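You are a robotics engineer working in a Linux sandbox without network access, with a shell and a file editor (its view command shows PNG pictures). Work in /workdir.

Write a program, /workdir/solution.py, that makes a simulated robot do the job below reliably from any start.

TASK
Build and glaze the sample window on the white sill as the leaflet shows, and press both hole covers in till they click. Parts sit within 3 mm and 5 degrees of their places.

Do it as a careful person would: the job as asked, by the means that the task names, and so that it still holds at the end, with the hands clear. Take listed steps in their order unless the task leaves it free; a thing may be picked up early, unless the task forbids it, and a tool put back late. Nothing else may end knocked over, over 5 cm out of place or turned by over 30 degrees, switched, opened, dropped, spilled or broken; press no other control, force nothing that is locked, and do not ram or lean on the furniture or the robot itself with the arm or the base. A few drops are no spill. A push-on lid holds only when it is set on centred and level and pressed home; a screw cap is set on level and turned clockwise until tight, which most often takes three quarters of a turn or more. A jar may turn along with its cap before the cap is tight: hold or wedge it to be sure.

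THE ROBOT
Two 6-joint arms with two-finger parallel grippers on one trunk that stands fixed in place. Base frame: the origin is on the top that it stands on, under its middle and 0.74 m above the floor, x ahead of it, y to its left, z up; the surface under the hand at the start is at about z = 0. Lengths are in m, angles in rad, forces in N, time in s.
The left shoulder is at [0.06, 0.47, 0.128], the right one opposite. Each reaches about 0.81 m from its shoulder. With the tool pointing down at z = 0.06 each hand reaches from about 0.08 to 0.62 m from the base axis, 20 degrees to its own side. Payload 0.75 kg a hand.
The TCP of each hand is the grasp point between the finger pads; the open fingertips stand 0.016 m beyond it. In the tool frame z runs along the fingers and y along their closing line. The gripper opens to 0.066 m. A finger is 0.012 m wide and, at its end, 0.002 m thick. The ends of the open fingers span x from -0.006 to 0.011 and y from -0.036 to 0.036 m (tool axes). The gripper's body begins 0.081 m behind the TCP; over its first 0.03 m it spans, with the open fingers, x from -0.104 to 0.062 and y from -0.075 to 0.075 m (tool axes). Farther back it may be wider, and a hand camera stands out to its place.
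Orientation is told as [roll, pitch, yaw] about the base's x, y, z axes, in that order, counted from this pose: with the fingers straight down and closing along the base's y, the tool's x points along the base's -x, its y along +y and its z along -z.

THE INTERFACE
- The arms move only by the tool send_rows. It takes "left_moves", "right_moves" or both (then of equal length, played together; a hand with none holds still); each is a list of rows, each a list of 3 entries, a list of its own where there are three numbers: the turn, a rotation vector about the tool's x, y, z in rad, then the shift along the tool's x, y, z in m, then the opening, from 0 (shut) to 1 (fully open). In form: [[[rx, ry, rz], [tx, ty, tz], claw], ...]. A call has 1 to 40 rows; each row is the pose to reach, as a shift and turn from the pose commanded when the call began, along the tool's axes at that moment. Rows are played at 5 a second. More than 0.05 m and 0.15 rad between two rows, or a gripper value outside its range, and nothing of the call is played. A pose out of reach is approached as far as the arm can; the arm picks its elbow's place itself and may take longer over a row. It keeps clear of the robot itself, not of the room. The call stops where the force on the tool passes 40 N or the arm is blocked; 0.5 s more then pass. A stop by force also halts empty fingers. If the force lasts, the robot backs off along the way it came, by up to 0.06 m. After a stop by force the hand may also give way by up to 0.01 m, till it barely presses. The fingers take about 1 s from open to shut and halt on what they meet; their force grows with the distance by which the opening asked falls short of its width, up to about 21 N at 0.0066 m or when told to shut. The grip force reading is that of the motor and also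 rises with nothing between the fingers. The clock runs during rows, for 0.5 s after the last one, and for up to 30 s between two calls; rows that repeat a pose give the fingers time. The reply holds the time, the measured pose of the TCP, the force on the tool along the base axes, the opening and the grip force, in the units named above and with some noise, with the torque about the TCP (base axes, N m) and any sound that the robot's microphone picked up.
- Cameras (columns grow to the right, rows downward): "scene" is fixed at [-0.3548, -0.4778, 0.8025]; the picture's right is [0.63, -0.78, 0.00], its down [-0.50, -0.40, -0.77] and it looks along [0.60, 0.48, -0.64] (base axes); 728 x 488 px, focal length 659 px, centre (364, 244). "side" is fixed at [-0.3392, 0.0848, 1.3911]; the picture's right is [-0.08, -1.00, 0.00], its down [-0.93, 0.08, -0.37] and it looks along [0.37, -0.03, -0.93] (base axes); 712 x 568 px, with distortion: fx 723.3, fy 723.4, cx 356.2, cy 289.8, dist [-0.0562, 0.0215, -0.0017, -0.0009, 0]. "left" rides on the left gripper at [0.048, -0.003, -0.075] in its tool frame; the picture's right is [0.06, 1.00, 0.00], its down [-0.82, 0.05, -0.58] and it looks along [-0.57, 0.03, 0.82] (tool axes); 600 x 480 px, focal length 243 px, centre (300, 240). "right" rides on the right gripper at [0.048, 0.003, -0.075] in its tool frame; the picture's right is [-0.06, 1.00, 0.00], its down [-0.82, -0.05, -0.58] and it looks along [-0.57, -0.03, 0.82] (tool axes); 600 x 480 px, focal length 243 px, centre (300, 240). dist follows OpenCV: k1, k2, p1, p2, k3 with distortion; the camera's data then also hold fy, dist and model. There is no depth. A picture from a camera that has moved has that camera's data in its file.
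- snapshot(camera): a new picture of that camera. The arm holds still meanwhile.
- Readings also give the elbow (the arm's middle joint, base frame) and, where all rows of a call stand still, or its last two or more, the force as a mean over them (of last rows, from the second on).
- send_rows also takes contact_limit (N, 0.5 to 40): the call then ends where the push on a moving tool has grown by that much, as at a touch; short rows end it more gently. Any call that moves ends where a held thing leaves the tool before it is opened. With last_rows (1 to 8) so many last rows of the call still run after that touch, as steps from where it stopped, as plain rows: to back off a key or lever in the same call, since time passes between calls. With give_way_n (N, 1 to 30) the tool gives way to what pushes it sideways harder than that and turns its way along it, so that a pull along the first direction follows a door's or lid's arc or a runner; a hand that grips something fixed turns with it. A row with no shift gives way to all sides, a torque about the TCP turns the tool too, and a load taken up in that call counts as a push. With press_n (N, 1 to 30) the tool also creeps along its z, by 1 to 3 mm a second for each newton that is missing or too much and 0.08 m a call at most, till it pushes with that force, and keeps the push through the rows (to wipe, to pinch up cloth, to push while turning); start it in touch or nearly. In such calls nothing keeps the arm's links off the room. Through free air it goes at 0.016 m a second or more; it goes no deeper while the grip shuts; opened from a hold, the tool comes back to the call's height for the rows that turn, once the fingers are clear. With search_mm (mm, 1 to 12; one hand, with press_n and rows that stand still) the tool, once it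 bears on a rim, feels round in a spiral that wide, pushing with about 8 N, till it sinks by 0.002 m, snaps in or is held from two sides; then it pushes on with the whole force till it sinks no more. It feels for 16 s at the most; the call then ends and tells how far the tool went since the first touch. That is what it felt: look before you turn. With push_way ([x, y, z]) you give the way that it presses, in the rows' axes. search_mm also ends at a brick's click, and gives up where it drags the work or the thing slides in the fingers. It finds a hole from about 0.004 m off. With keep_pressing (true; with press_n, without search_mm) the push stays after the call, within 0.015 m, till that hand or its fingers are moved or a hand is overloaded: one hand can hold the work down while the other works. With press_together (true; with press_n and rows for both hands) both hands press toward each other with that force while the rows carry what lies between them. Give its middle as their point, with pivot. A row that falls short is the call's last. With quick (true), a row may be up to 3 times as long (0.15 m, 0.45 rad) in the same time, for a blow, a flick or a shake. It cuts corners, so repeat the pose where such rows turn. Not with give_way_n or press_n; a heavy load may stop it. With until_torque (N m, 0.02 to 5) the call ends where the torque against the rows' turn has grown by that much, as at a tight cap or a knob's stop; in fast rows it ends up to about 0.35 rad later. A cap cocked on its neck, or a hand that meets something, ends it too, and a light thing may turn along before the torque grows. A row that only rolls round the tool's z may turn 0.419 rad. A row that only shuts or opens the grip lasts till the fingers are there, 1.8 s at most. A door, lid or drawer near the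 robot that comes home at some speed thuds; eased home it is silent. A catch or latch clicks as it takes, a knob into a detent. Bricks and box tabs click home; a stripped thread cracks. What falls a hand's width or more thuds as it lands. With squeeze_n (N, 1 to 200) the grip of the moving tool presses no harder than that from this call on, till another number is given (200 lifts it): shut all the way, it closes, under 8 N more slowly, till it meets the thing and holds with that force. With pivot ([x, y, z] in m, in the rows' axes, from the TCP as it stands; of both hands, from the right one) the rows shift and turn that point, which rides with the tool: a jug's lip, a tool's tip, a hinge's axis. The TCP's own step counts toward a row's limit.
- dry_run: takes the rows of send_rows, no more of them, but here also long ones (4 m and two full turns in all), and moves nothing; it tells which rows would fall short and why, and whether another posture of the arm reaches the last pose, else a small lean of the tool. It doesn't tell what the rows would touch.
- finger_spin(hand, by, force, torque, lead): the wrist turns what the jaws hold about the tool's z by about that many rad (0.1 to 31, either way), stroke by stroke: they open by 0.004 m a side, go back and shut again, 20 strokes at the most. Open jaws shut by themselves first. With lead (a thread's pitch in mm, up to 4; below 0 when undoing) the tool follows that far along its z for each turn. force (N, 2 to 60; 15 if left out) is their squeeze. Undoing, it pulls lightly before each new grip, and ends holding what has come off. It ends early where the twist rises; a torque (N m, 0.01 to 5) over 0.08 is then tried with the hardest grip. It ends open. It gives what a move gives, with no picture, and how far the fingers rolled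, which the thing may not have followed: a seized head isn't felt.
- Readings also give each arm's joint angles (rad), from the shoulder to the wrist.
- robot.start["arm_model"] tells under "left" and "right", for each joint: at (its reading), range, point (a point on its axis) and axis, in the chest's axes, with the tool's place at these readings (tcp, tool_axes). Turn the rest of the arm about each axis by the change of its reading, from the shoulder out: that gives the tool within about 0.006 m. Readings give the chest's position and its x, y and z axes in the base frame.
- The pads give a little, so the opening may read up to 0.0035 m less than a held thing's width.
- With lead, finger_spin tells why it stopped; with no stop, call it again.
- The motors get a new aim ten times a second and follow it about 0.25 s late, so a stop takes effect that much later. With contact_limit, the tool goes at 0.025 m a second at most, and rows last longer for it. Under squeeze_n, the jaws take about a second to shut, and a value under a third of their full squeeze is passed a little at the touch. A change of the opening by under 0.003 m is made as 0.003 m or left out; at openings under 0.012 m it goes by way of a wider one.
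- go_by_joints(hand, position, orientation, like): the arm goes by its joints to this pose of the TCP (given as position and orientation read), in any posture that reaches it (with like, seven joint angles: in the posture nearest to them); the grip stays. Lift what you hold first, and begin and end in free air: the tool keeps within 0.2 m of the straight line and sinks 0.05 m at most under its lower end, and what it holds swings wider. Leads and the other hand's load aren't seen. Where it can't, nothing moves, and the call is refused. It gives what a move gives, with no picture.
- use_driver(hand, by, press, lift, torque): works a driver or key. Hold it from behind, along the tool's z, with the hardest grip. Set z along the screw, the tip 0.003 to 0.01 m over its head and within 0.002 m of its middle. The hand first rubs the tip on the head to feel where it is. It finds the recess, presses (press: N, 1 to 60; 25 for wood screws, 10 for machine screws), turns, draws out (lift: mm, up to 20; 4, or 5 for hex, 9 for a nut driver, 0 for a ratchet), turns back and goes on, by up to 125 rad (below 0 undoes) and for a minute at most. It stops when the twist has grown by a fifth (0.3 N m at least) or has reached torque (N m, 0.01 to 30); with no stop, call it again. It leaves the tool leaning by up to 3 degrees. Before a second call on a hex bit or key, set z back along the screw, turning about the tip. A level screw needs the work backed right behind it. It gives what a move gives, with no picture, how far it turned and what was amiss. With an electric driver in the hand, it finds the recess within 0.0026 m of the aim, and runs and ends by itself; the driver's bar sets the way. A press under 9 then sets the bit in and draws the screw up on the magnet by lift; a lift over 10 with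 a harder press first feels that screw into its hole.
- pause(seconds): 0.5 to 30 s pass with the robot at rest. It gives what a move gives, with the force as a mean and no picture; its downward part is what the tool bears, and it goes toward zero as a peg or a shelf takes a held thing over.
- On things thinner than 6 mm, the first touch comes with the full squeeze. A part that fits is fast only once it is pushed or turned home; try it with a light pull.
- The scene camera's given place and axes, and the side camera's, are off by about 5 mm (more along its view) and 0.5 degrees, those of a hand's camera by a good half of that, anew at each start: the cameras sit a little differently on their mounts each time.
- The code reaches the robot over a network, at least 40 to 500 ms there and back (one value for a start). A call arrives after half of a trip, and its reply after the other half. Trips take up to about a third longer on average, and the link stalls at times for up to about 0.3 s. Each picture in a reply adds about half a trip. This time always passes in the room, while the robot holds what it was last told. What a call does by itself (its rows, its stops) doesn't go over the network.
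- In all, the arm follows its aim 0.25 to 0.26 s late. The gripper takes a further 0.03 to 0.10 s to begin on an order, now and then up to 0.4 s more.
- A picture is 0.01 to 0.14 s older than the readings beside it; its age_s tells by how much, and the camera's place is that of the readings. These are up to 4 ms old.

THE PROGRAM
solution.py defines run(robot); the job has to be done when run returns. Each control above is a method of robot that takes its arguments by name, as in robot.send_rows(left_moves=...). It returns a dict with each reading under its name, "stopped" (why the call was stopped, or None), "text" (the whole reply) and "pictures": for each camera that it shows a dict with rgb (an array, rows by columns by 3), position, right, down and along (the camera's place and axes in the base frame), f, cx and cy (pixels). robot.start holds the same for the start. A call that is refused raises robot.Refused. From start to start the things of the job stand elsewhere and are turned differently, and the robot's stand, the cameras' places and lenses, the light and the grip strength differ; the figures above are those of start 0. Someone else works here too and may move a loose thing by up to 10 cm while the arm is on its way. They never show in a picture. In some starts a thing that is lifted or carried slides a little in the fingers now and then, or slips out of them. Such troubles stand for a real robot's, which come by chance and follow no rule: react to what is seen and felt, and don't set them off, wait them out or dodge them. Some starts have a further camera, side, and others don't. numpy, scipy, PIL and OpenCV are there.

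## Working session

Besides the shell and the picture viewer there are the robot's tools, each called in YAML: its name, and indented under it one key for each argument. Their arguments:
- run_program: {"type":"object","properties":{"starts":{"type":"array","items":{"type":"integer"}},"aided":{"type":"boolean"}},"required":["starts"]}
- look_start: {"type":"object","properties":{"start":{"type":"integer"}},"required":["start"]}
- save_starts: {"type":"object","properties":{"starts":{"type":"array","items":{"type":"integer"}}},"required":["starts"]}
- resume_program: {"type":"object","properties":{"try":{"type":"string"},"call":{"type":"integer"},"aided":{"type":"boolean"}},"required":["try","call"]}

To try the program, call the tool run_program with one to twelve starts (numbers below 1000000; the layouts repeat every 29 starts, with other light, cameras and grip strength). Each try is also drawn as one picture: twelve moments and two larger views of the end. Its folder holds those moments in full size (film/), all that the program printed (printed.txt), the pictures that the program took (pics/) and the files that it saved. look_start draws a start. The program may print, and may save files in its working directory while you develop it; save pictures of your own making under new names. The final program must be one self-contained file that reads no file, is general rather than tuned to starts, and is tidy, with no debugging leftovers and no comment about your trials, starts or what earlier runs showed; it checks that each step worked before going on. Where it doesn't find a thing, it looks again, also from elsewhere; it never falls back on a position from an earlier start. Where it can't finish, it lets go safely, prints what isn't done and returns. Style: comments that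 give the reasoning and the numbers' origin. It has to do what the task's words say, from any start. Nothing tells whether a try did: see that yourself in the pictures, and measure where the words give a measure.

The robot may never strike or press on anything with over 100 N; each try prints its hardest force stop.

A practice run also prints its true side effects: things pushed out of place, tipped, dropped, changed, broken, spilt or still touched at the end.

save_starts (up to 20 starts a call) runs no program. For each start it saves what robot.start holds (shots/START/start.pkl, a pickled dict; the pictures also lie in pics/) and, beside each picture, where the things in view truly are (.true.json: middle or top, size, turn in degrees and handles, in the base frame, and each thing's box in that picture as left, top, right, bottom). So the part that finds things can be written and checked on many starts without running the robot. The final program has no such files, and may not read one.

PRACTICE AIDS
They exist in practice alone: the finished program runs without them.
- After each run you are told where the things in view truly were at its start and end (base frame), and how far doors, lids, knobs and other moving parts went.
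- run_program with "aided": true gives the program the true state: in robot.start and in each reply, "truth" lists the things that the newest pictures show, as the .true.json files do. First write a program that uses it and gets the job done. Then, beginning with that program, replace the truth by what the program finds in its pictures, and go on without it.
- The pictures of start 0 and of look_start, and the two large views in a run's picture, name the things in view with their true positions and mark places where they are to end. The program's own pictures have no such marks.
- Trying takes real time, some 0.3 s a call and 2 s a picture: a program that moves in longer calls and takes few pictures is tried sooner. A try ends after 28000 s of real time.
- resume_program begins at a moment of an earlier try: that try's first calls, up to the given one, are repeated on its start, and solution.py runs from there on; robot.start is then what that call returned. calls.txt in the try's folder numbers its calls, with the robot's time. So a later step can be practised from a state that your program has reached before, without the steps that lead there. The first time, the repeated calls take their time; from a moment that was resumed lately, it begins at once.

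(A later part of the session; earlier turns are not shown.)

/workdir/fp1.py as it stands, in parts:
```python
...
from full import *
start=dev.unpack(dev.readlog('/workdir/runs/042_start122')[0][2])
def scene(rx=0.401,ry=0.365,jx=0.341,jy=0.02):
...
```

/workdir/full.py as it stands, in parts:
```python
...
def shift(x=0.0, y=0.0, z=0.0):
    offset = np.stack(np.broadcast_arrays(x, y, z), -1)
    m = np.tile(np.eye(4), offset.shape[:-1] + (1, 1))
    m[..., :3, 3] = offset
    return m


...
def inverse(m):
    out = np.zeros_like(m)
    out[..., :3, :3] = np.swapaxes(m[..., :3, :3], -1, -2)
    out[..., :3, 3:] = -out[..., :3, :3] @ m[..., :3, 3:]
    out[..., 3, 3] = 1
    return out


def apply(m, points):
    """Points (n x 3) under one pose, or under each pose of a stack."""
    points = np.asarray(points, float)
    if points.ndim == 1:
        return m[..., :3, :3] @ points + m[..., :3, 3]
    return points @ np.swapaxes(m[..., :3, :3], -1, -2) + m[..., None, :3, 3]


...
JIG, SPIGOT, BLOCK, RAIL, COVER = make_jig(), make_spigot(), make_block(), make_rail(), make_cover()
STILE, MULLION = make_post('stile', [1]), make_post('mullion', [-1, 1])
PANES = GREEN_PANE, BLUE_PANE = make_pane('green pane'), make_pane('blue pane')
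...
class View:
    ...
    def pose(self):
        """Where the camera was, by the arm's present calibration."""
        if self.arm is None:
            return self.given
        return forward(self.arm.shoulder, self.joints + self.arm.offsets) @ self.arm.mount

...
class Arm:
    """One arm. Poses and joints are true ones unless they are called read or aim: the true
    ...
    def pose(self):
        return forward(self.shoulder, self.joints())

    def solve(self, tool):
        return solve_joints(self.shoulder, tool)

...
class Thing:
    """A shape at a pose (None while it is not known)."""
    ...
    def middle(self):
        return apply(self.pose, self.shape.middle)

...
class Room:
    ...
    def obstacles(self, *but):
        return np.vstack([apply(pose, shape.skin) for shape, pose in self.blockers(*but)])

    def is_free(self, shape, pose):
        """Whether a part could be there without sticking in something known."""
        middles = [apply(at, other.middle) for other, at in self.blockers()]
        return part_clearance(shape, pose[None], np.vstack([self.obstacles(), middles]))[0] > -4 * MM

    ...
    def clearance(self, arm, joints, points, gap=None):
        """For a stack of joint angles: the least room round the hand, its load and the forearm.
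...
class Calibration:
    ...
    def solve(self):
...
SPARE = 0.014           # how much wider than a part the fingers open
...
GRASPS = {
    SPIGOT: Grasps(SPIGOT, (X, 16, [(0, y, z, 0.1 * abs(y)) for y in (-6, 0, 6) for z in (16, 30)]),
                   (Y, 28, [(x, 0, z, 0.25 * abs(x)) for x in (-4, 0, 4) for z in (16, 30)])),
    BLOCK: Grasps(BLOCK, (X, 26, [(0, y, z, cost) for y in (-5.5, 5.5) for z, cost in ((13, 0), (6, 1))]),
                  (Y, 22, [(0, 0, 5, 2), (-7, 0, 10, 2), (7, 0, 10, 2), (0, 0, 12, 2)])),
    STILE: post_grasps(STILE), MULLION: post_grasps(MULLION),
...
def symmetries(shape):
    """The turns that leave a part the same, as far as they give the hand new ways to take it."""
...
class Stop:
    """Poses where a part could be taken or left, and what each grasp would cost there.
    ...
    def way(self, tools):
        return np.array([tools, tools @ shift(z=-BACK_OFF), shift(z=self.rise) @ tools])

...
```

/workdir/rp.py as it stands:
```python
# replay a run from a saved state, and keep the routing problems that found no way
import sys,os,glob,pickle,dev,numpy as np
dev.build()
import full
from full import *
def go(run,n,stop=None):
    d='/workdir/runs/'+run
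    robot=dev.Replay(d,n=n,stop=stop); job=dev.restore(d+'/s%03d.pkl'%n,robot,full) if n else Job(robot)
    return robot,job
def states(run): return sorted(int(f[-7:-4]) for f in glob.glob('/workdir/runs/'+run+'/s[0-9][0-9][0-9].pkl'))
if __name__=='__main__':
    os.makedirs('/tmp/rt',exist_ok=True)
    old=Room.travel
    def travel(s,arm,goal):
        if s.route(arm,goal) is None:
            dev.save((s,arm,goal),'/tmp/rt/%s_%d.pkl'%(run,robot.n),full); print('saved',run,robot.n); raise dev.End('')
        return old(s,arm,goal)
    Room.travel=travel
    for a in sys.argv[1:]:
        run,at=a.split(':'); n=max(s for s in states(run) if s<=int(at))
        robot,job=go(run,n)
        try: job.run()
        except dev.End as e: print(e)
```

View /workdir/v/a.png

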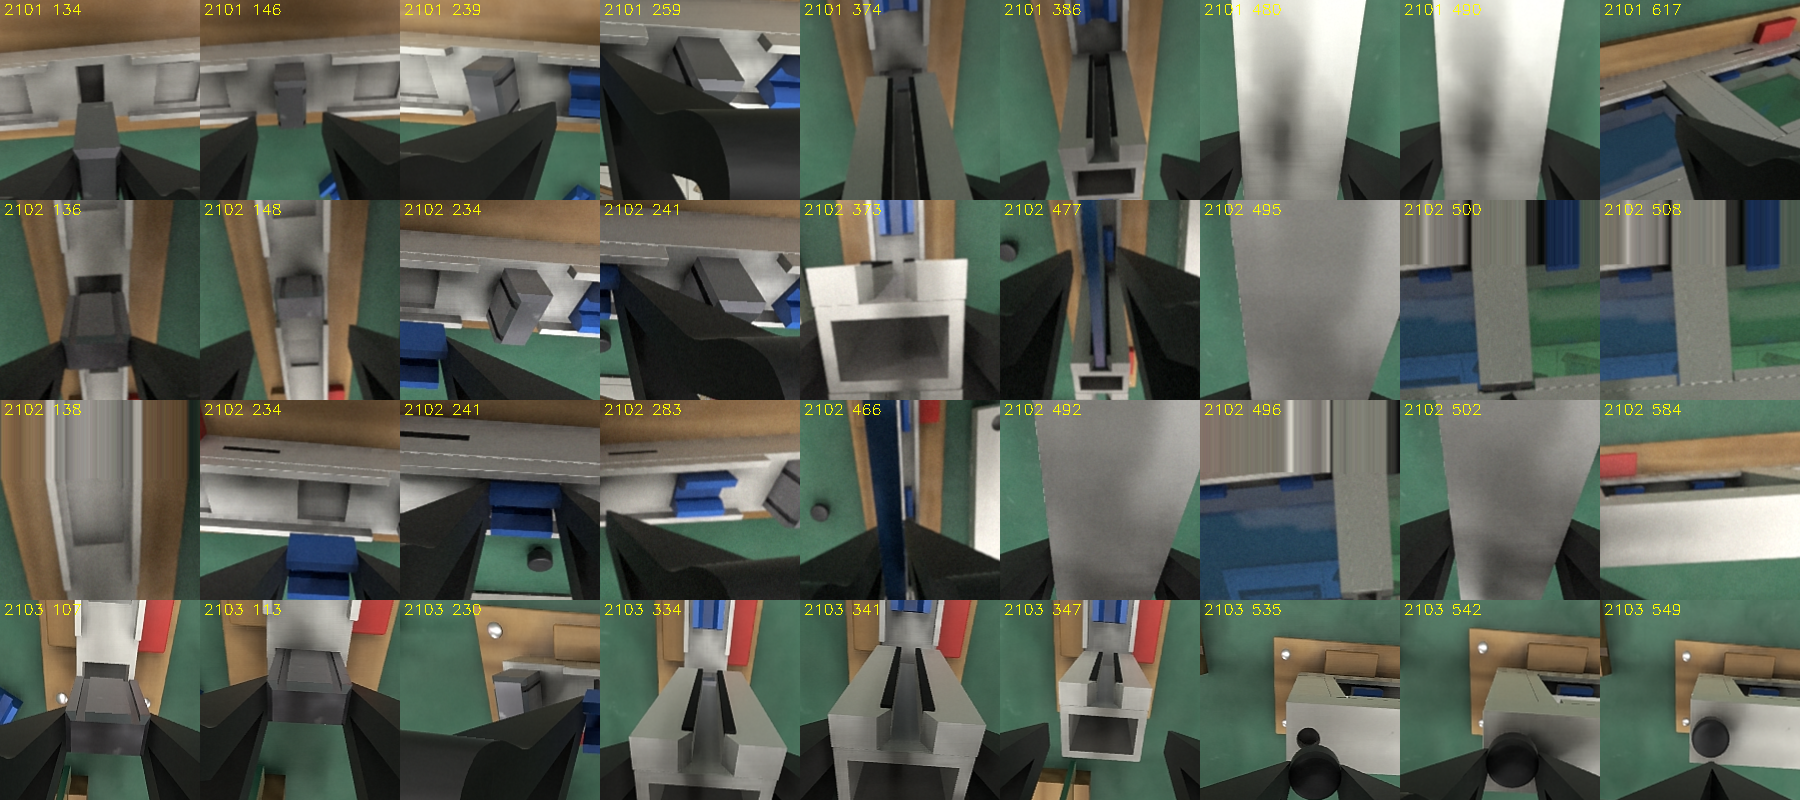

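View /workdir/runs/055_start2100/film.png

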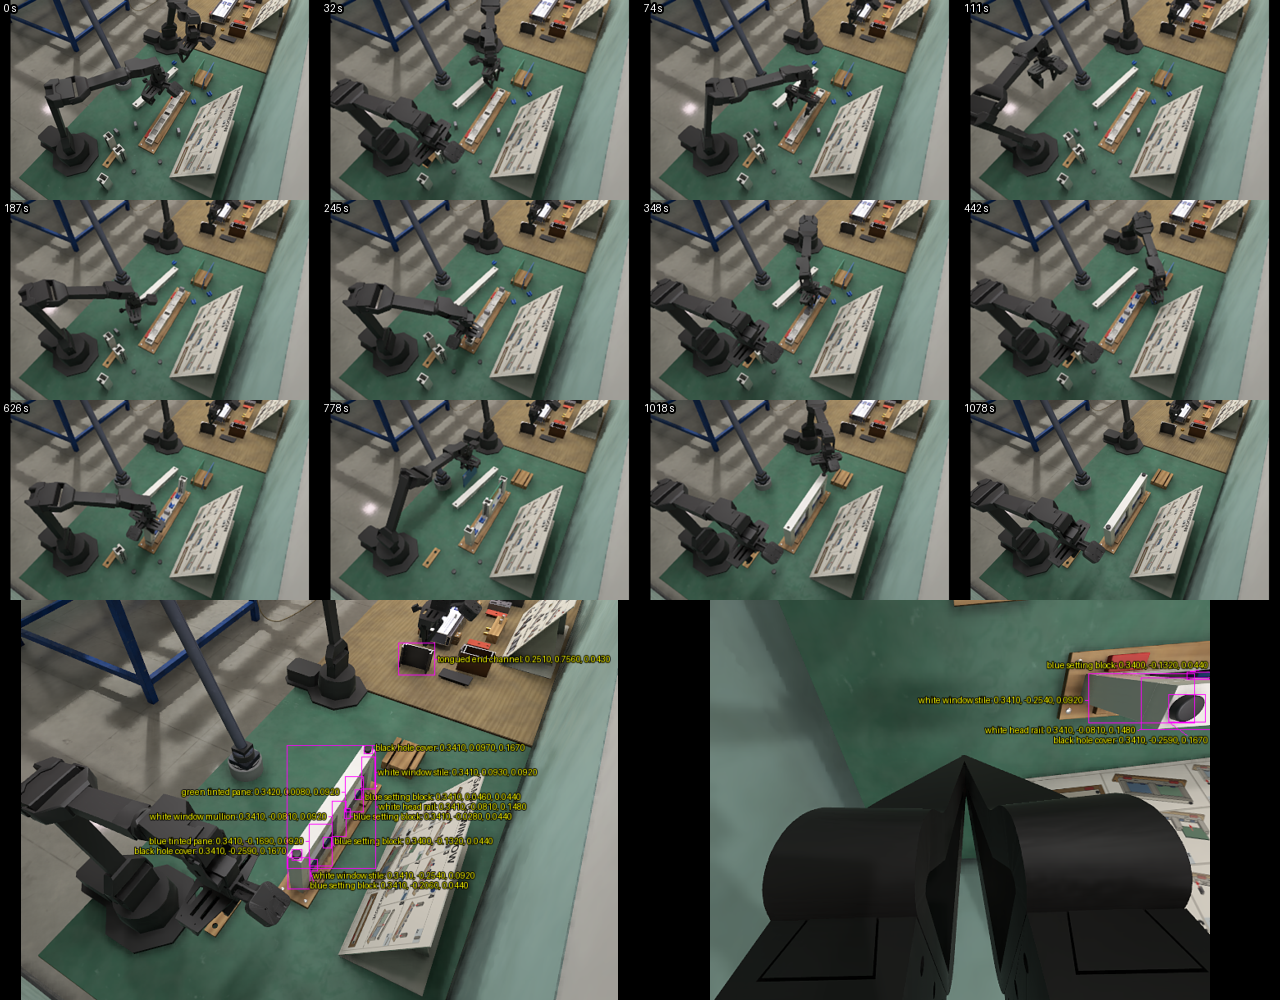

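```bash
cd /workdir; cat > mk6.py <<'EOF'
import json,glob,cv2,numpy as np,sys
run,a,b=sys.argv[1],int(sys.argv[2]),int(sys.argv[3]); t=[]
for f in sorted(glob.glob('/workdir/runs/%s/pics/*.png'%run)):
    n=int(f.split('/')[-1][:3])
    if a<=n<=b:
        im=cv2.resize(cv2.imread(f)[:400],(300,200),interpolation=cv2.INTER_AREA); cv2.putText(im,f.split('/')[-1][:5],(3,14),0,.5,(0,255,255),1); t.append(im)
t=t[:30]
while len(t)%6: t.append(t[0]*0)
cv2.imwrite('v/a.png',np.vstack([np.hstack(t[i:i+6]) for i in range(0,len(t),6)]))
EOF
python mk6.py 055_start2103 540 640; sed -n 130,275p src/80_plan.py
```

```text
        return out


def cheapest(rough, exact, patience):
    """The index with the least exact cost, trying them by their rough cost, which is never more."""
    best, least = None, np.inf
    for flat in np.argsort(rough, axis=None)[:patience]:
        index = np.unravel_index(flat, rough.shape)
        if rough[index] >= least:
            break
        cost = exact(*index)
        if cost < least:
            best, least = index, cost
    return best, least


def free_poses(room, thing, rest):
    """Poses on the table with room all round, where both arms can get, and what their crowding costs."""
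    spots = grid(np.arange(0.09, 0.5, 0.03), np.arange(-0.36, 0.361, 0.03), np.arange(0, 360, 30) * DEG)
    poses = flat_pose(*spots) @ rest
    outline = apply(poses, box_skin(np.stack([thing.shape.low, thing.shape.high], 1), 0.05))
    points = room.obstacles(thing)
    gaps = cKDTree(points[points[:, 2] < 0.2, :2]).query(outline[..., :2])[0].min(1)
    return poses[gaps > 0.02], 1.5 * ramp(gaps[gaps > 0.02], 0.07, 0.02)


def resting_place(room, arm):
    """Where the hand can set down what it holds, the way it holds it now; None if nowhere.
    Fingers that reach below the part have to let it go a little above the table."""
    thing, a = arm.holding, room.arms.index(arm)
    grasp = types.SimpleNamespace(tools=inverse(thing.in_hand)[None], widths=[arm.gap])
    for rest, lift in itertools.product(RESTS[thing.shape], (0, 0.004, 0.009)):
        poses, crowded = free_poses(room, thing, shift(z=lift) @ rest)
        table = Stop(room, thing, grasp, poses, 0.015)
        extra = crowded + 3 * norm(poses[:, :2, 3] - arm.pose()[:2, 3])
        best, _ = cheapest(table.costs[a, :, 0] + extra, lambda i: table.exact(a, i, 0) + extra[i], 80)
        if best:
            return poses[best[0]]
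    return None


def plan_shove(room, thing):
    """An arm, and the tool poses by which its shut fingertips push a part 7 cm clear of what
    it lies against; None if there is no such way."""
    points, outline = room.obstacles(thing), apply(thing.pose, thing.shape.corners) - thing.middle()
    sides, fores, rolls = grid([-0.4, 0, 0.4], [-0.4, 0, 0.4], np.arange(4) * np.pi / 2)
    options = []
    for heading in turn(2, np.arange(0, 360, 15) * DEG):
        way = heading[:3, 0]
        gaps = part_clearance(thing.shape, shift(*np.outer(way, np.arange(8) * 0.01)) @ thing.pose, points)
        if gaps.min() < min(gaps[0], 0) - 2 * MM or gaps[-1] < gaps[0] + 0.005:
            continue
        tips = thing.middle() + way * ((outline @ way).min() - 0.014) + Z * (outline[:, 2].min() + 0.008)
        starts = shift(*tips) @ heading @ turn(0, sides) @ turn(1, fores) @ turn(2, rolls) @ TOOL_DOWN @ shift(*-TIPS)
        steps = shift(*(np.outer(way, [0, 0, 0.04, 0.08, 0.07]) + np.outer(Z, [0.05, 0, 0, 0, 0.05])))
        costs = sides ** 2 + fores ** 2 + 2 * ramp(gaps[-1], 0.03, 0)
        options += [(cost, arm, steps @ start) for cost, start in zip(costs, starts) for arm in room.arms]
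    fresh = ((arm, tools) for _, arm, tools in sorted(options, key=lambda option: option[0])
             if not any(by is arm and np.allclose(tool, tools[0], atol=0.2) for by, tool in thing.failed))
    clear = ((arm, tools) for arm, tools in fresh if in_range(arm.solve(tools)).all()
             and room.clearance(arm, arm.solve(tools), points, 0.0).min() > 0)
    return next(((arm, tools) for arm, tools in itertools.islice(clear, 60)
                 if arm.allowed(tools[1]) and arm.allowed(tools[3])), None)


class Carry:
    """One arm takes the part, seen as standing at start, with grasp and leaves it at pose.
    place is set if that is its seat."""

    def __init__(self, planner, a, k, pose, cost, place=None):
        self.thing, self.arm = planner.thing, planner.room.arms[a]
        self.grasp, self.width = planner.grasps.tools[k], planner.grasps.widths[k]
        self.start, self.rise = planner.start.best(a, k)[0], planner.start.rise
        self.pose, self.cost, self.place = pose, cost, place


class Planner:
    """The next carry that brings a part nearer to its place."""

    def __init__(self, room, thing, place, seat):
        self.room, self.thing, self.place = room, thing, place
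        self.grasps = GRASPS[thing.shape]
        rise = 0.035 if thing.shape in PANES else 0.015
        if norm(thing.middle() - apply(seat, thing.shape.middle)) < 0.03:
            rise = place.entry + 0.01       # it already sits in its place, but badly
        self.start = Stop(room, thing, self.grasps, thing.pose @ symmetries(thing.shape), rise, failed=thing.failed)
        seats = seat @ symmetries(COVER) if thing.shape is COVER else [seat]
        self.goal = Stop(room, thing, self.grasps, seats, place.entry + 0.01, place.spare)

    def direct(self, patience=250):
        start, goal, own = self.start, self.goal, self.grasps.costs
        best, cost = cheapest(start.rough + goal.rough + own,
                              lambda a, k: start.best(a, k)[1] + goal.best(a, k)[1] + own[k], patience)
        return best and Carry(self, *best, goal.best(*best)[0], cost, self.place)

    def by_the_table(self, rest, onward=True):
        """Set the part down on that rest; if onward, where the same or the other hand can then
        take it as its place needs."""
        poses, crowded = free_poses(self.room, self.thing, rest)
        tilts = np.arccos(np.clip(rest[2, :3] @ -self.grasps.tools[:, :3, 2].T, -1, 1))
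        legs = [stop.usable(count, 3 * tilts ** 4) for stop, count in ((self.start, 14), (self.goal, 8))[:1 + onward]]
        table = Stop(self.room, self.thing, self.grasps, poses, 0.015, wanted=np.isfinite(legs).any(0))
        rough = [table.costs + leg[:, None] for leg in legs]

        def leg(n, i):
            return cheapest(rough[n][:, i], lambda a, k: table.exact(a, i, k) + legs[n][a, k], 6)

        best, cost = cheapest(sum(costs.min((0, 2), initial=np.inf) for costs in rough) + crowded,
                              lambda i: sum(leg(n, i)[1] for n in range(len(legs))) + crowded[i], 80)
        # Each further carry takes time and may drop the part.
        return best and Carry(self, *leg(0, best[0])[0], poses[best[0]], cost + (1.5 if onward else 10))

    def choose(self):
        """None if there is no way."""
        shape, carries = self.thing.shape, [self.direct()]
        # A pane stands on the bare table only as long as nothing touches it, so that is a last resort.
        if not carries[0] or (carries[0].cost > 2.2 and shape not in PANES):
            carries.append(self.by_the_table(RESTS[shape][0]))
        # Else bring a fallen part nearer to upright, or at least to where there is room to do so.
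        upright = self.start.poses[:, 2, 2].max()
        for rest in sorted(RESTS[shape], key=lambda pose: -pose[2, 2]):
            if not any(carries) and upright < 0.9 and rest[2, 2] > upright - 0.3:
                carries.append(self.by_the_table(rest, onward=False))
        return min(filter(None, carries), key=lambda carry: carry.cost, default=None)


def is_leaning(thing):
    return thing.shape in PANES and thing.pose[2, 2] < np.cos(10 * DEG)


def upright_on_foot(pose):
    return shift(*pose[:3, 3]) @ turn(2, yaw_of(pose))


class Righting(Planner):
    """The carry that turns a leaning pane upright on its foot. The margin keeps the thin
    fingertips from passing between the points that stand for its prop."""

    def __init__(self, room, thing):
        self.room, self.thing, self.place, self.grasps = room, thing, None, END_GRASPS
        self.start, self.goal = (Stop(room, thing, END_GRASPS, [pose], 0, failed=thing.failed, margin=2.5 * MM)
                                 for pose in (thing.pose, upright_on_foot(thing.pose)))

    def choose(self):
        """Only the most slanting grasps get past the prop, and those cost most, so all are tried."""
        return self.direct(patience=None)
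```

View /workdir/v/a.png

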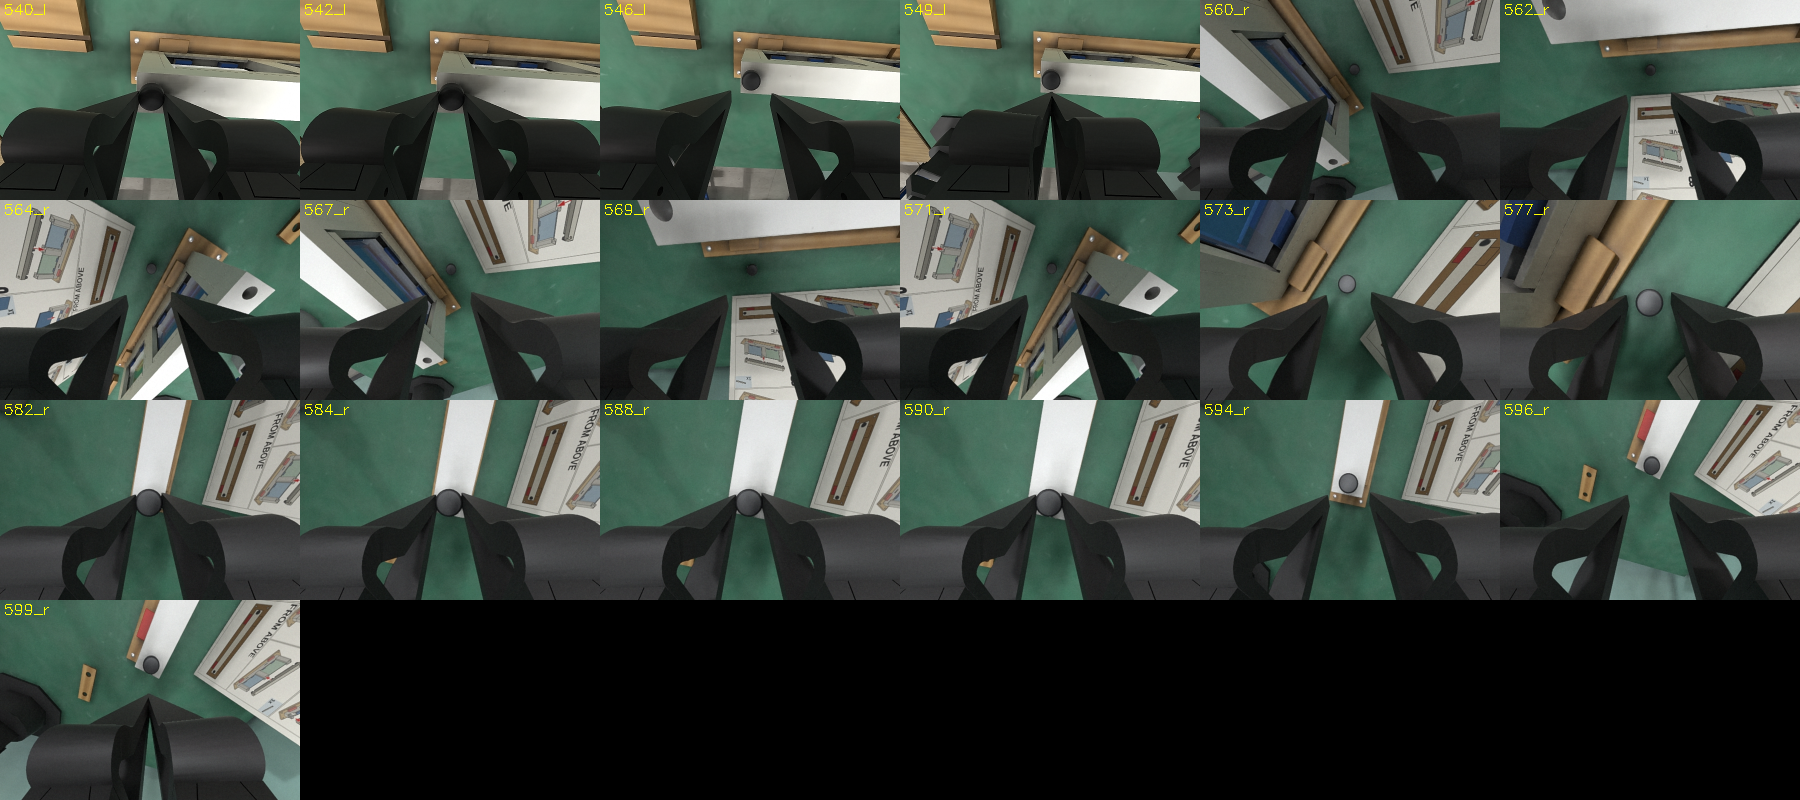

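```bash
cd /workdir && sed -n 1,130p src/80_plan.py; cat src/85_places.py; grep -h "PLAN.*cover" runs/040_start102/spy.txt runs/042_start131/spy.txt; grep -l "NO PLAN" runs/04*/spy.txt runs/05*/spy.txt | xargs grep "NO PLAN" | cut -c1-100
```

```text
# ---------------------------------------------------------------------------
# Choosing how to carry a part
# ---------------------------------------------------------------------------

BACK_OFF = 0.045        # a grasp is begun and ended this far back along the fingers
SPARE = 0.014           # how much wider than a part the fingers open
X, Y, Z = np.eye(3)
SLIDE = np.stack(grid((-33, 28), (-78, -39, 0, 39, 78), (-108, -73)), 1) * MM


class Grasps:
    """The ways to hold a shape: tool poses in its frame, with their widths and costs.

    A family is a closing line, the width along it, and places (mm) for the pads with a cost
    each. The hand may come from any side round the closing line, either way round."""

    def __init__(self, shape, *families):
        rows = []
        for line, width, places in families:
            first = np.cross(line, Z) if abs(line[2]) < 0.5 else X
            for angle, sign, (*place, cost) in itertools.product(np.arange(0, 360, 7.5) * DEG, (-1, 1), places):
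                ahead = np.cos(angle) * first + np.sin(angle) * np.cross(line, first)
                tool = np.eye(4)
                tool[:3, :3] = np.stack([np.cross(sign * line, ahead), sign * line, ahead], 1)
                tool[:3, 3] = np.array(place) * MM - tool[:3, :3] @ PAD
                rows.append((tool, width * MM, cost))
        tools, widths, costs = map(np.array, zip(*rows))
        local = apply(inverse(tools), shape.skin)
        local[..., 1] = np.abs(local[..., 1])
        keep = box_distance(local, BODY_BOXES) > 0.003
        self.tools, self.widths, self.costs = tools[keep], widths[keep], costs[keep]


def post_grasps(shape):
    """Across the flat sides; over the grooves' lips only if the post lies on a flat side."""
    middle, width = shape.middle[0] / MM, (shape.high[0] - shape.low[0]) / MM
    return Grasps(shape, (Y, 36, [(0, 0, 66, 0), (0, 0, 86, 1), (0, 0, 52, 1)]),
                  (X, width, [(middle, y, z, 2) for y in (-9, 9) for z in (52, 84)]))


GRASPS = {
    SPIGOT: Grasps(SPIGOT, (X, 16, [(0, y, z, 0.1 * abs(y)) for y in (-6, 0, 6) for z in (16, 30)]),
                   (Y, 28, [(x, 0, z, 0.25 * abs(x)) for x in (-4, 0, 4) for z in (16, 30)])),
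    BLOCK: Grasps(BLOCK, (X, 26, [(0, y, z, cost) for y in (-5.5, 5.5) for z, cost in ((13, 0), (6, 1))]),
                  (Y, 22, [(0, 0, 5, 2), (-7, 0, 10, 2), (7, 0, 10, 2), (0, 0, 12, 2)])),
    STILE: post_grasps(STILE), MULLION: post_grasps(MULLION),
    RAIL: Grasps(RAIL, (Y, 36, [(0, 0, 23.5, 0)]), (Z, 37, [(0, 0, 18.5, 3)])),
    COVER: Grasps(COVER, (X, 21, [(0, 0, 14, 0), (0, 0, 12, 0.5), (0, 0, 5, 3)])),
}
for pane in PANES:
    GRASPS[pane] = Grasps(pane, (Y, 5.5, [(x, 0, z, 0.02 * abs(x) + cost) for x in (-14, 0, 14)
                                          for z, cost in ((62, 0), (84, 1))]))
# A pane that leans on something leaves a finger room only at its ends, well below its prop.
END_GRASPS = Grasps(GREEN_PANE, (Y, 5.5, [(end * x, 0, z, cost) for end in (-1, 1) for x, cost in ((64, 0), (69, 0.5))
                                          for z in (21, 28, 36, 44)]))


def symmetries(shape):
    """The turns that leave a part the same, as far as they give the hand new ways to take it."""
    angles = {STILE: [0], COVER: range(0, 180, 15)}.get(shape, [0, 180])
    turns = turn(2, np.array(angles) * DEG)
    if shape is SPIGOT:
        turns = np.vstack([turns, shift(z=shape.high[2]) @ turn(0, np.pi) @ turns])
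    return turns


class Stop:
    """Poses where a part could be taken or left, and what each grasp would cost there.

    rise is how far it has to go straight up to be free. costs[arm, pose, grasp] holds what
    reach and tilt tell at once; exact() adds the costly check that the hand keeps margin from
    the things around."""

    def __init__(self, room, thing, grasps, poses, rise, spare=SPARE, wanted=None, failed=(), margin=-0.5 * MM):
        self.room, self.grasps, self.poses, self.rise, self.spare = room, grasps, np.array(poses), rise, spare
        self.points, self.margin = room.obstacles(thing), margin
        self.known = {}
        self.costs = np.full((2, len(self.poses), len(self.grasps.tools)), np.inf, np.float32)
        upright = self.poses[:, 2, :3] @ -self.grasps.tools[:, :3, 2].T
        for a, arm in enumerate(room.arms):
            i, k = np.nonzero((upright > np.cos(70 * DEG)) & (True if wanted is None else wanted[a]))
            tools = self.poses[i] @ self.grasps.tools[k]
            joints = arm.solve(self.way(tools))
            ok = in_range(joints).all(0)
            ok[ok] = hand_height(tools[ok], 0.03) > 1.5 * MM
            # The robot keeps the fingers' slide about 0.1 m off the arm's own upright axis.
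            from_foot = norm(apply(tools, SLIDE)[..., :2] - arm.shoulder[:2]).min(-1)
            ok &= from_foot > 0.085
            # A nearly straight elbow and a joint near its stop both follow small steps poorly.
            tilt = np.arccos(np.minimum(upright[i, k], 1))
            cost = (tilt ** 2 + 3 * tilt ** 4 + 2 * np.maximum(0.85 - joints[..., 2].min(0), 0)
                    + 2 * np.maximum(0.25 - np.minimum(joints - JOINT_LOW, JOINT_HIGH - joints).min((0, 2)), 0)
                    + ramp(from_foot, 0.115, 0.085))
            for tool in [tool for by, tool in failed if by is arm]:
                cost += 2 * ramp((tools[:, :3, :3] * tool[:3, :3]).sum((1, 2)), 2.7, 3)      # within 30 degrees
            self.costs[a, i[ok], k[ok]] = cost[ok]
        self.rough = self.costs.min(1)

    def way(self, tools):
        return np.array([tools, tools @ shift(z=-BACK_OFF), shift(z=self.rise) @ tools])

    def exact(self, a, i, k):
        if (a, i, k) not in self.known:
            arm, ends = self.room.arms[a], self.way(self.poses[i] @ self.grasps.tools[k])
            tools = np.vstack([ends, (ends[0] + ends[1:]) / 2])
            room = self.room.clearance(arm, arm.solve(tools), self.points, self.grasps.widths[k] + self.spare)
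            crowding = ramp(room, 0.02, 0).sum() * 0.3
            # A fingertip's corner fits between the points that stand for the window, so that is checked apart.
            free = (room.min() > self.margin and self.room.intrusion(ends[0], self.grasps.widths[k]) < MM
                    and arm.allowed(ends[0]))
            self.known[a, i, k] = self.costs[a, i, k] + crowding if free else np.inf
        return self.known[a, i, k]

    def best(self, a, k):
        """The pose that suits this arm and grasp best, and its exact cost."""
        index, cost = cheapest(self.costs[a, :, k], lambda i: self.exact(a, i, k), 12)
        return (self.poses[index[0]] if index else None), cost

    def usable(self, count, also=0.0):
        """For each arm and grasp, the exact cost at its best pose; only the count cheapest
        of each arm are worked out, and the others read infinite."""
        out = np.full(self.rough.shape, np.inf)
        for a, rough in enumerate(self.rough + self.grasps.costs + also):
            for k in np.argsort(rough)[:min(np.isfinite(rough).sum(), 12 * count)]:
                out[a, k] = self.best(a, k)[1] + self.grasps.costs[k]
                if np.isfinite(out[a]).sum() >= count:
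                    break
        return out


# ---------------------------------------------------------------------------
# The window, as the leaflet shows it
# ---------------------------------------------------------------------------

class Place:
    """Where a part belongs, in the sill's frame (mm).

    entry: how far over its seat it first meets what takes it. spare: how much wider than the
    part the fingers may open there."""

    def __init__(self, name, shape, y, z, yaw, entry, spare=12):
        self.name, self.shape, self.entry, self.spare = name, shape, entry * MM, spare * MM
        self.pose = shift(0, y * MM, z * MM) @ turn(2, yaw * DEG)
        self.watched = shape in (*PANES, RAIL)
        self.thing = None       # the part, once it is home


def window():
    """The places in the leaflet's order. Left is the robot's left, toward +y."""
    posts = {'left': SOCKET_Y, 'middle': 0, 'right': -SOCKET_Y}
    block_z = SILL_TOP - RECESS_DEPTH
    rail_z = SILL_TOP + POST_HEIGHT - RAIL_SHOULDER
    places = [Place(f'{side} spigot', SPIGOT, y, SILL_TOP - SOCKET_DEPTH, 90, SOCKET_DEPTH)
              for side, y in posts.items()]
    places += [Place(f'setting block {n + 1}', BLOCK, y, block_z, 90, RECESS_DEPTH, spare=3.5)
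               for n, y in enumerate(reversed(RECESS_Y))]
    places += [Place(f'{side} stile', STILE, posts[side], SILL_TOP, yaw, 46 - SOCKET_DEPTH)
               for side, yaw in (('left', -90), ('right', 90))]
    places.append(Place('mullion', MULLION, 0, SILL_TOP, 90, 46 - SOCKET_DEPTH))
    pane_z = block_z + 7.7
    places += [Place(shape.name, shape, y / 2, pane_z, 90, SILL_TOP + POST_HEIGHT - pane_z)
               for shape, y in ((GREEN_PANE, SOCKET_Y), (BLUE_PANE, -SOCKET_Y))]
    places.append(Place('head rail', RAIL, 0, rail_z, 90, RAIL_SHOULDER))
    # Till it is pressed, a cover rests on its catch, 2 mm short of home.
    places += [Place(f'{side} hole cover', COVER, posts[side], rail_z + RAIL_TOP - COVER_STEM + 2, 0, COVER_STEM - 2)
               for side in ('left', 'right')]
    return places
474 PLAN left hole cover right from [ 411. -106.    8.] tilt 22/23 w 21 pad [0.0 0.0 14.0] cost 3.8 [180. -60.] (12s, t=766)
494 PLAN left hole cover left from [181. -60.   7.] tilt 0/0 w 21 pad [0.0 0.0 14.0] cost 0.5 direct (1s, t=797)
527 PLAN right hole cover right from [ 464. -300.    9.] tilt 0/0 w 21 pad [0.0 0.0 14.0] cost 0.5 direct (1s, t=846)
560 PLAN left hole cover right from [ 412. -105.    8.] tilt 7/8 w 21 pad [0.0 0.0 14.0] cost 3.4 [150. -60.] (12s, t=670)
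579 PLAN left hole cover left from [152. -58.   8.] tilt -0/-0 w 21 pad [0.0 0.0 14.0] cost 0.5 direct (1s, t=708)
613 PLAN right hole cover right from [ 464. -300.    9.] tilt -0/-0 w 21 pad [0.0 0.0 14.0] cost 0.5 direct (1s, t=776)
406 NO PLAN right spigot (23s)
```

```bash
cd /workdir && cat > fs1.py <<'EOF'
# for each layout: the widest clearance any grasp of a part has once all before it is built
import sys,glob,dev,numpy as np,os
from multiprocessing import Pool
import rp,full
from full import *
Arm.allowed=lambda s,g:True
def widest(room,part,points):
    st=Stop(room,part,GRASPS[part.shape],part.pose@symmetries(part.shape),.015); best=-1; G=st.grasps
    idx=np.argwhere(np.isfinite(st.costs)); c=st.costs[tuple(idx.T)]+G.costs[idx[:,2]]; n=0
    for j in np.argsort(c)[:900]:
        a,i,k=idx[j]; arm=room.arms[a]; ends=st.way(st.poses[i]@G.tools[k]); tools=np.vstack([ends,(ends[0]+ends[1:])/2]); n+=1
        r=room.clearance(arm,arm.solve(tools),points,G.widths[k]+SPARE).min()
        if r>best: best,cost=r,c[j]
        if best>.015: break
    return best*1e3,cost
def one(run):
    robot,job=rp.go(run,rp.states(run)[0]); room=job.room; jig=job.survey.jig.pose; out=[]
    parts=[p for p in job.survey.parts if p.pose is not None]; base=[t for t in room.things if t.fixed]
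    for part in parts:
        if part.shape in(SPIGOT,BLOCK,*PANES): continue
        first=min(i for i,p in enumerate(job.places) if p.shape is part.shape)+(part.shape is STILE)
        room.things=base+[Thing(p.shape,jig@p.pose) for p in job.places[:first]]
        w,c=widest(room,part,room.obstacles())
        if w<15 or c>1.5: out.append('%s %s %.0fmm c%.1f'%(part.shape.name[-5:],(apply(inverse(jig),part.middle())[:2]*1e3).round(),w,c))
    return '%s L%d leaflet %s: %s'%(run[-3:],int(run.split('start')[1])%29,(apply(inverse(jig),job.survey.leaflet.pose[:3,3])[:2]*1e3).round(),'; '.join(out))
runs={}
for d in sorted(glob.glob('/workdir/runs/04[0-2]_start1[0-3][0-9]')): runs[int(d.split('start')[1])%29]=d.split('/')[-1]
with Pool(2) as p:
    for o in p.imap(one,[runs[k] for k in sorted(runs)]): print(o,flush=True)
EOF
timeout 560 python fs1.py; grep -n "def joined" -A14 src/20_shapes.py
```

```text
116 L0 leaflet [179.   2.]: 
117 L1 leaflet [179. -62.]: cover [-67. -66.] 14mm c0.7
118 L2 leaflet [185.  32.]: 
119 L3 leaflet [155.  -9.]: stile [-299. -408.] 43mm c2.1
120 L4 leaflet [177.   0.]:  rail [-234.  -65.] 10mm c0.9
121 L5 leaflet [179.  21.]: 
122 L6 leaflet [168. -26.]: cover [109. -26.] 14mm c1.2
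123 L7 leaflet [179.  10.]: 
124 L8 leaflet [177.   0.]: 
125 L9 leaflet [176.  23.]: 
126 L10 leaflet [141.  83.]: llion [  60. -529.] 15mm c2.1;  rail [ -90. -137.] 14mm c1.0
127 L11 leaflet [163. -28.]: stile [  37. -534.] -26mm c9.1; cover [-176. -477.] 4mm c2.7
128 L12 leaflet [144. -64.]: 
129 L13 leaflet [175. -14.]: 
130 L14 leaflet [173. -21.]: 
131 L15 leaflet [126.  34.]: cover [  73. -129.] -0mm c0.5
132 L16 leaflet [148.  11.]: 
104 L17 leaflet [146.  12.]: 
105 L18 leaflet [177. -31.]: 
106 L19 leaflet [173.  50.]: 
107 L20 leaflet [166. -20.]: 
108 L21 leaflet [137.  40.]: 
109 L22 leaflet [158. -44.]: cover [105. -96.] 12mm c0.0
110 L23 leaflet [162.  49.]: stile [ -15. -546.] 32mm c2.0
111 L24 leaflet [170. -25.]: 
112 L25 leaflet [156.  15.]: 
113 L26 leaflet [163. -72.]: 
114 L27 leaflet [164. -62.]: 
115 L28 leaflet [179.  -9.]: cover [-212. -423.] 10mm c0.3
250:def joined(parts):
251-    """One shape of several (shape, pose) that stand square to one another."""
252-    def moved(name):
253-        return np.vstack([np.sort(apply(pose, getattr(shape, name).transpose(0, 2, 1)), 1).transpose(0, 2, 1)
254-                          for shape, pose in parts]) / MM
255-
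256-    edges = np.vstack([apply(pose, shape.edges) for shape, pose in parts]) / MM
257-    return Shape('window', edges, moved('solids'), [], moved('bulk'))
```

```bash
cd /workdir && cat > fs2.py <<'EOF'
import sys,glob,dev,numpy as np,os
from multiprocessing import Pool
import rp,full
from full import *
Arm.allowed=lambda s,g:True
src=open('fs1.py').read(); exec(src[src.index('def widest'):src.index('def one')].replace('[:900]','[:500]').replace('best>.015','best>.009').replace('best=-1;','best=-1; cost=0;'))
def one(a):
    run,x=a; robot,job=rp.go(run,rp.states(run)[0]); room=job.room; jig=job.survey.jig.pose
    room.things=[t for t in room.things if t.fixed]+[Thing(p.shape,jig@p.pose) for p in job.places[:-2]]; pts=room.obstacles(); out=[]
    for y in np.arange(-.24,.01,.03):
        c=Thing(COVER,jig@shift(x,y)); out.append('%4.0f'%widest(room,c,pts)[0] if room.is_free(COVER,c.pose) else '   .')
    return '%s x%3.0f %s'%(run[-3:],x*1e3,' '.join(out))
with Pool(2) as p:
    print('y       ',' '.join('%4d'%y for y in range(-240,10,30)))
    for o in p.imap(one,[(r,x) for r in('042_start131','042_start122') for x in(.06,.075,.09,.11,.135)]): print(o,flush=True)
EOF
timeout 570 python fs2.py
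```

```text
y        -240 -210 -180 -150 -120  -90  -60  -30    0
131 x 60   14   10    3    1   -2   -3   -4   -3   -4
131 x 75   23   10    9    4    1   -1   -1   -2   -1
131 x 90   23   10   12    1    0    0    2   -3    1
131 x110   20   10    4    2    2    2    2    2    0
131 x135   20   11    6   -3   -3   -3   -3   -3   -3
122 x 60   14   10    6    4    6    6    3   -0    1
122 x 75   13   10    9    9   10    9   10   10   10
122 x 90    9   12   12   12   12   12   11   11   12
122 x110   19   14   10   10   14   11   14   14   14
122 x135   12   11   11   11   11   11   13   13   11
```

```bash
cd /workdir && python mk6.py 055_start2101 496 660; grep -n "^LEAFLET\|def make_leaflet" -A16 src/20_shapes.py | head -50
```

```text
222:def make_leaflet():
223-    """A card, 420 wide and 265 high, that leans back by 30 degrees from its foot at x = 0."""
224-    lean = np.tan(30 * DEG)
225-    edges = ring([(0, -210, 2), (0, 210, 2), (265 * lean, 210, 265), (265 * lean, -210, 265)])
226-    marks = patch(TABLE, [-8], range(-200, 201, 40), [0])
227-    for z in (6, 30, 60, 100, 150, 200, 255):
228-        marks += patch(WHITE, [z * lean], (-204, -70, 70, 204), [z]) + patch(TABLE, [z * lean], (-218, 218), [z])
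229-    steps = [box(z * lean, 193, -210, 210, z, z + 13.25) for z in np.arange(20) * 13.25]
230-    return Shape('leaflet', edges, [box(160, 193, -210, 210, 0, 3)], marks, steps, spacing=0.03)
231-
232-
233-def make_stand():
234-    """The robot's own trunk and the feet of its arms, in the base frame."""
235-    bulk = [box(-55, 55, -40, 40, 0, 90), box(-40, 40, -55, 55, 0, 90)]
236-    bulk += [box(-0.3 * z - 45, -0.3 * z + 40, -40, 40, z, z + 70) for z in range(90, 500, 70)]
237-    for y in (-470, 470):
238-        bulk += [box(-140, 160, y - 45, y + 45, 0, 13), box(-10, 130, y - 75, y + 75, 0, 13),
```

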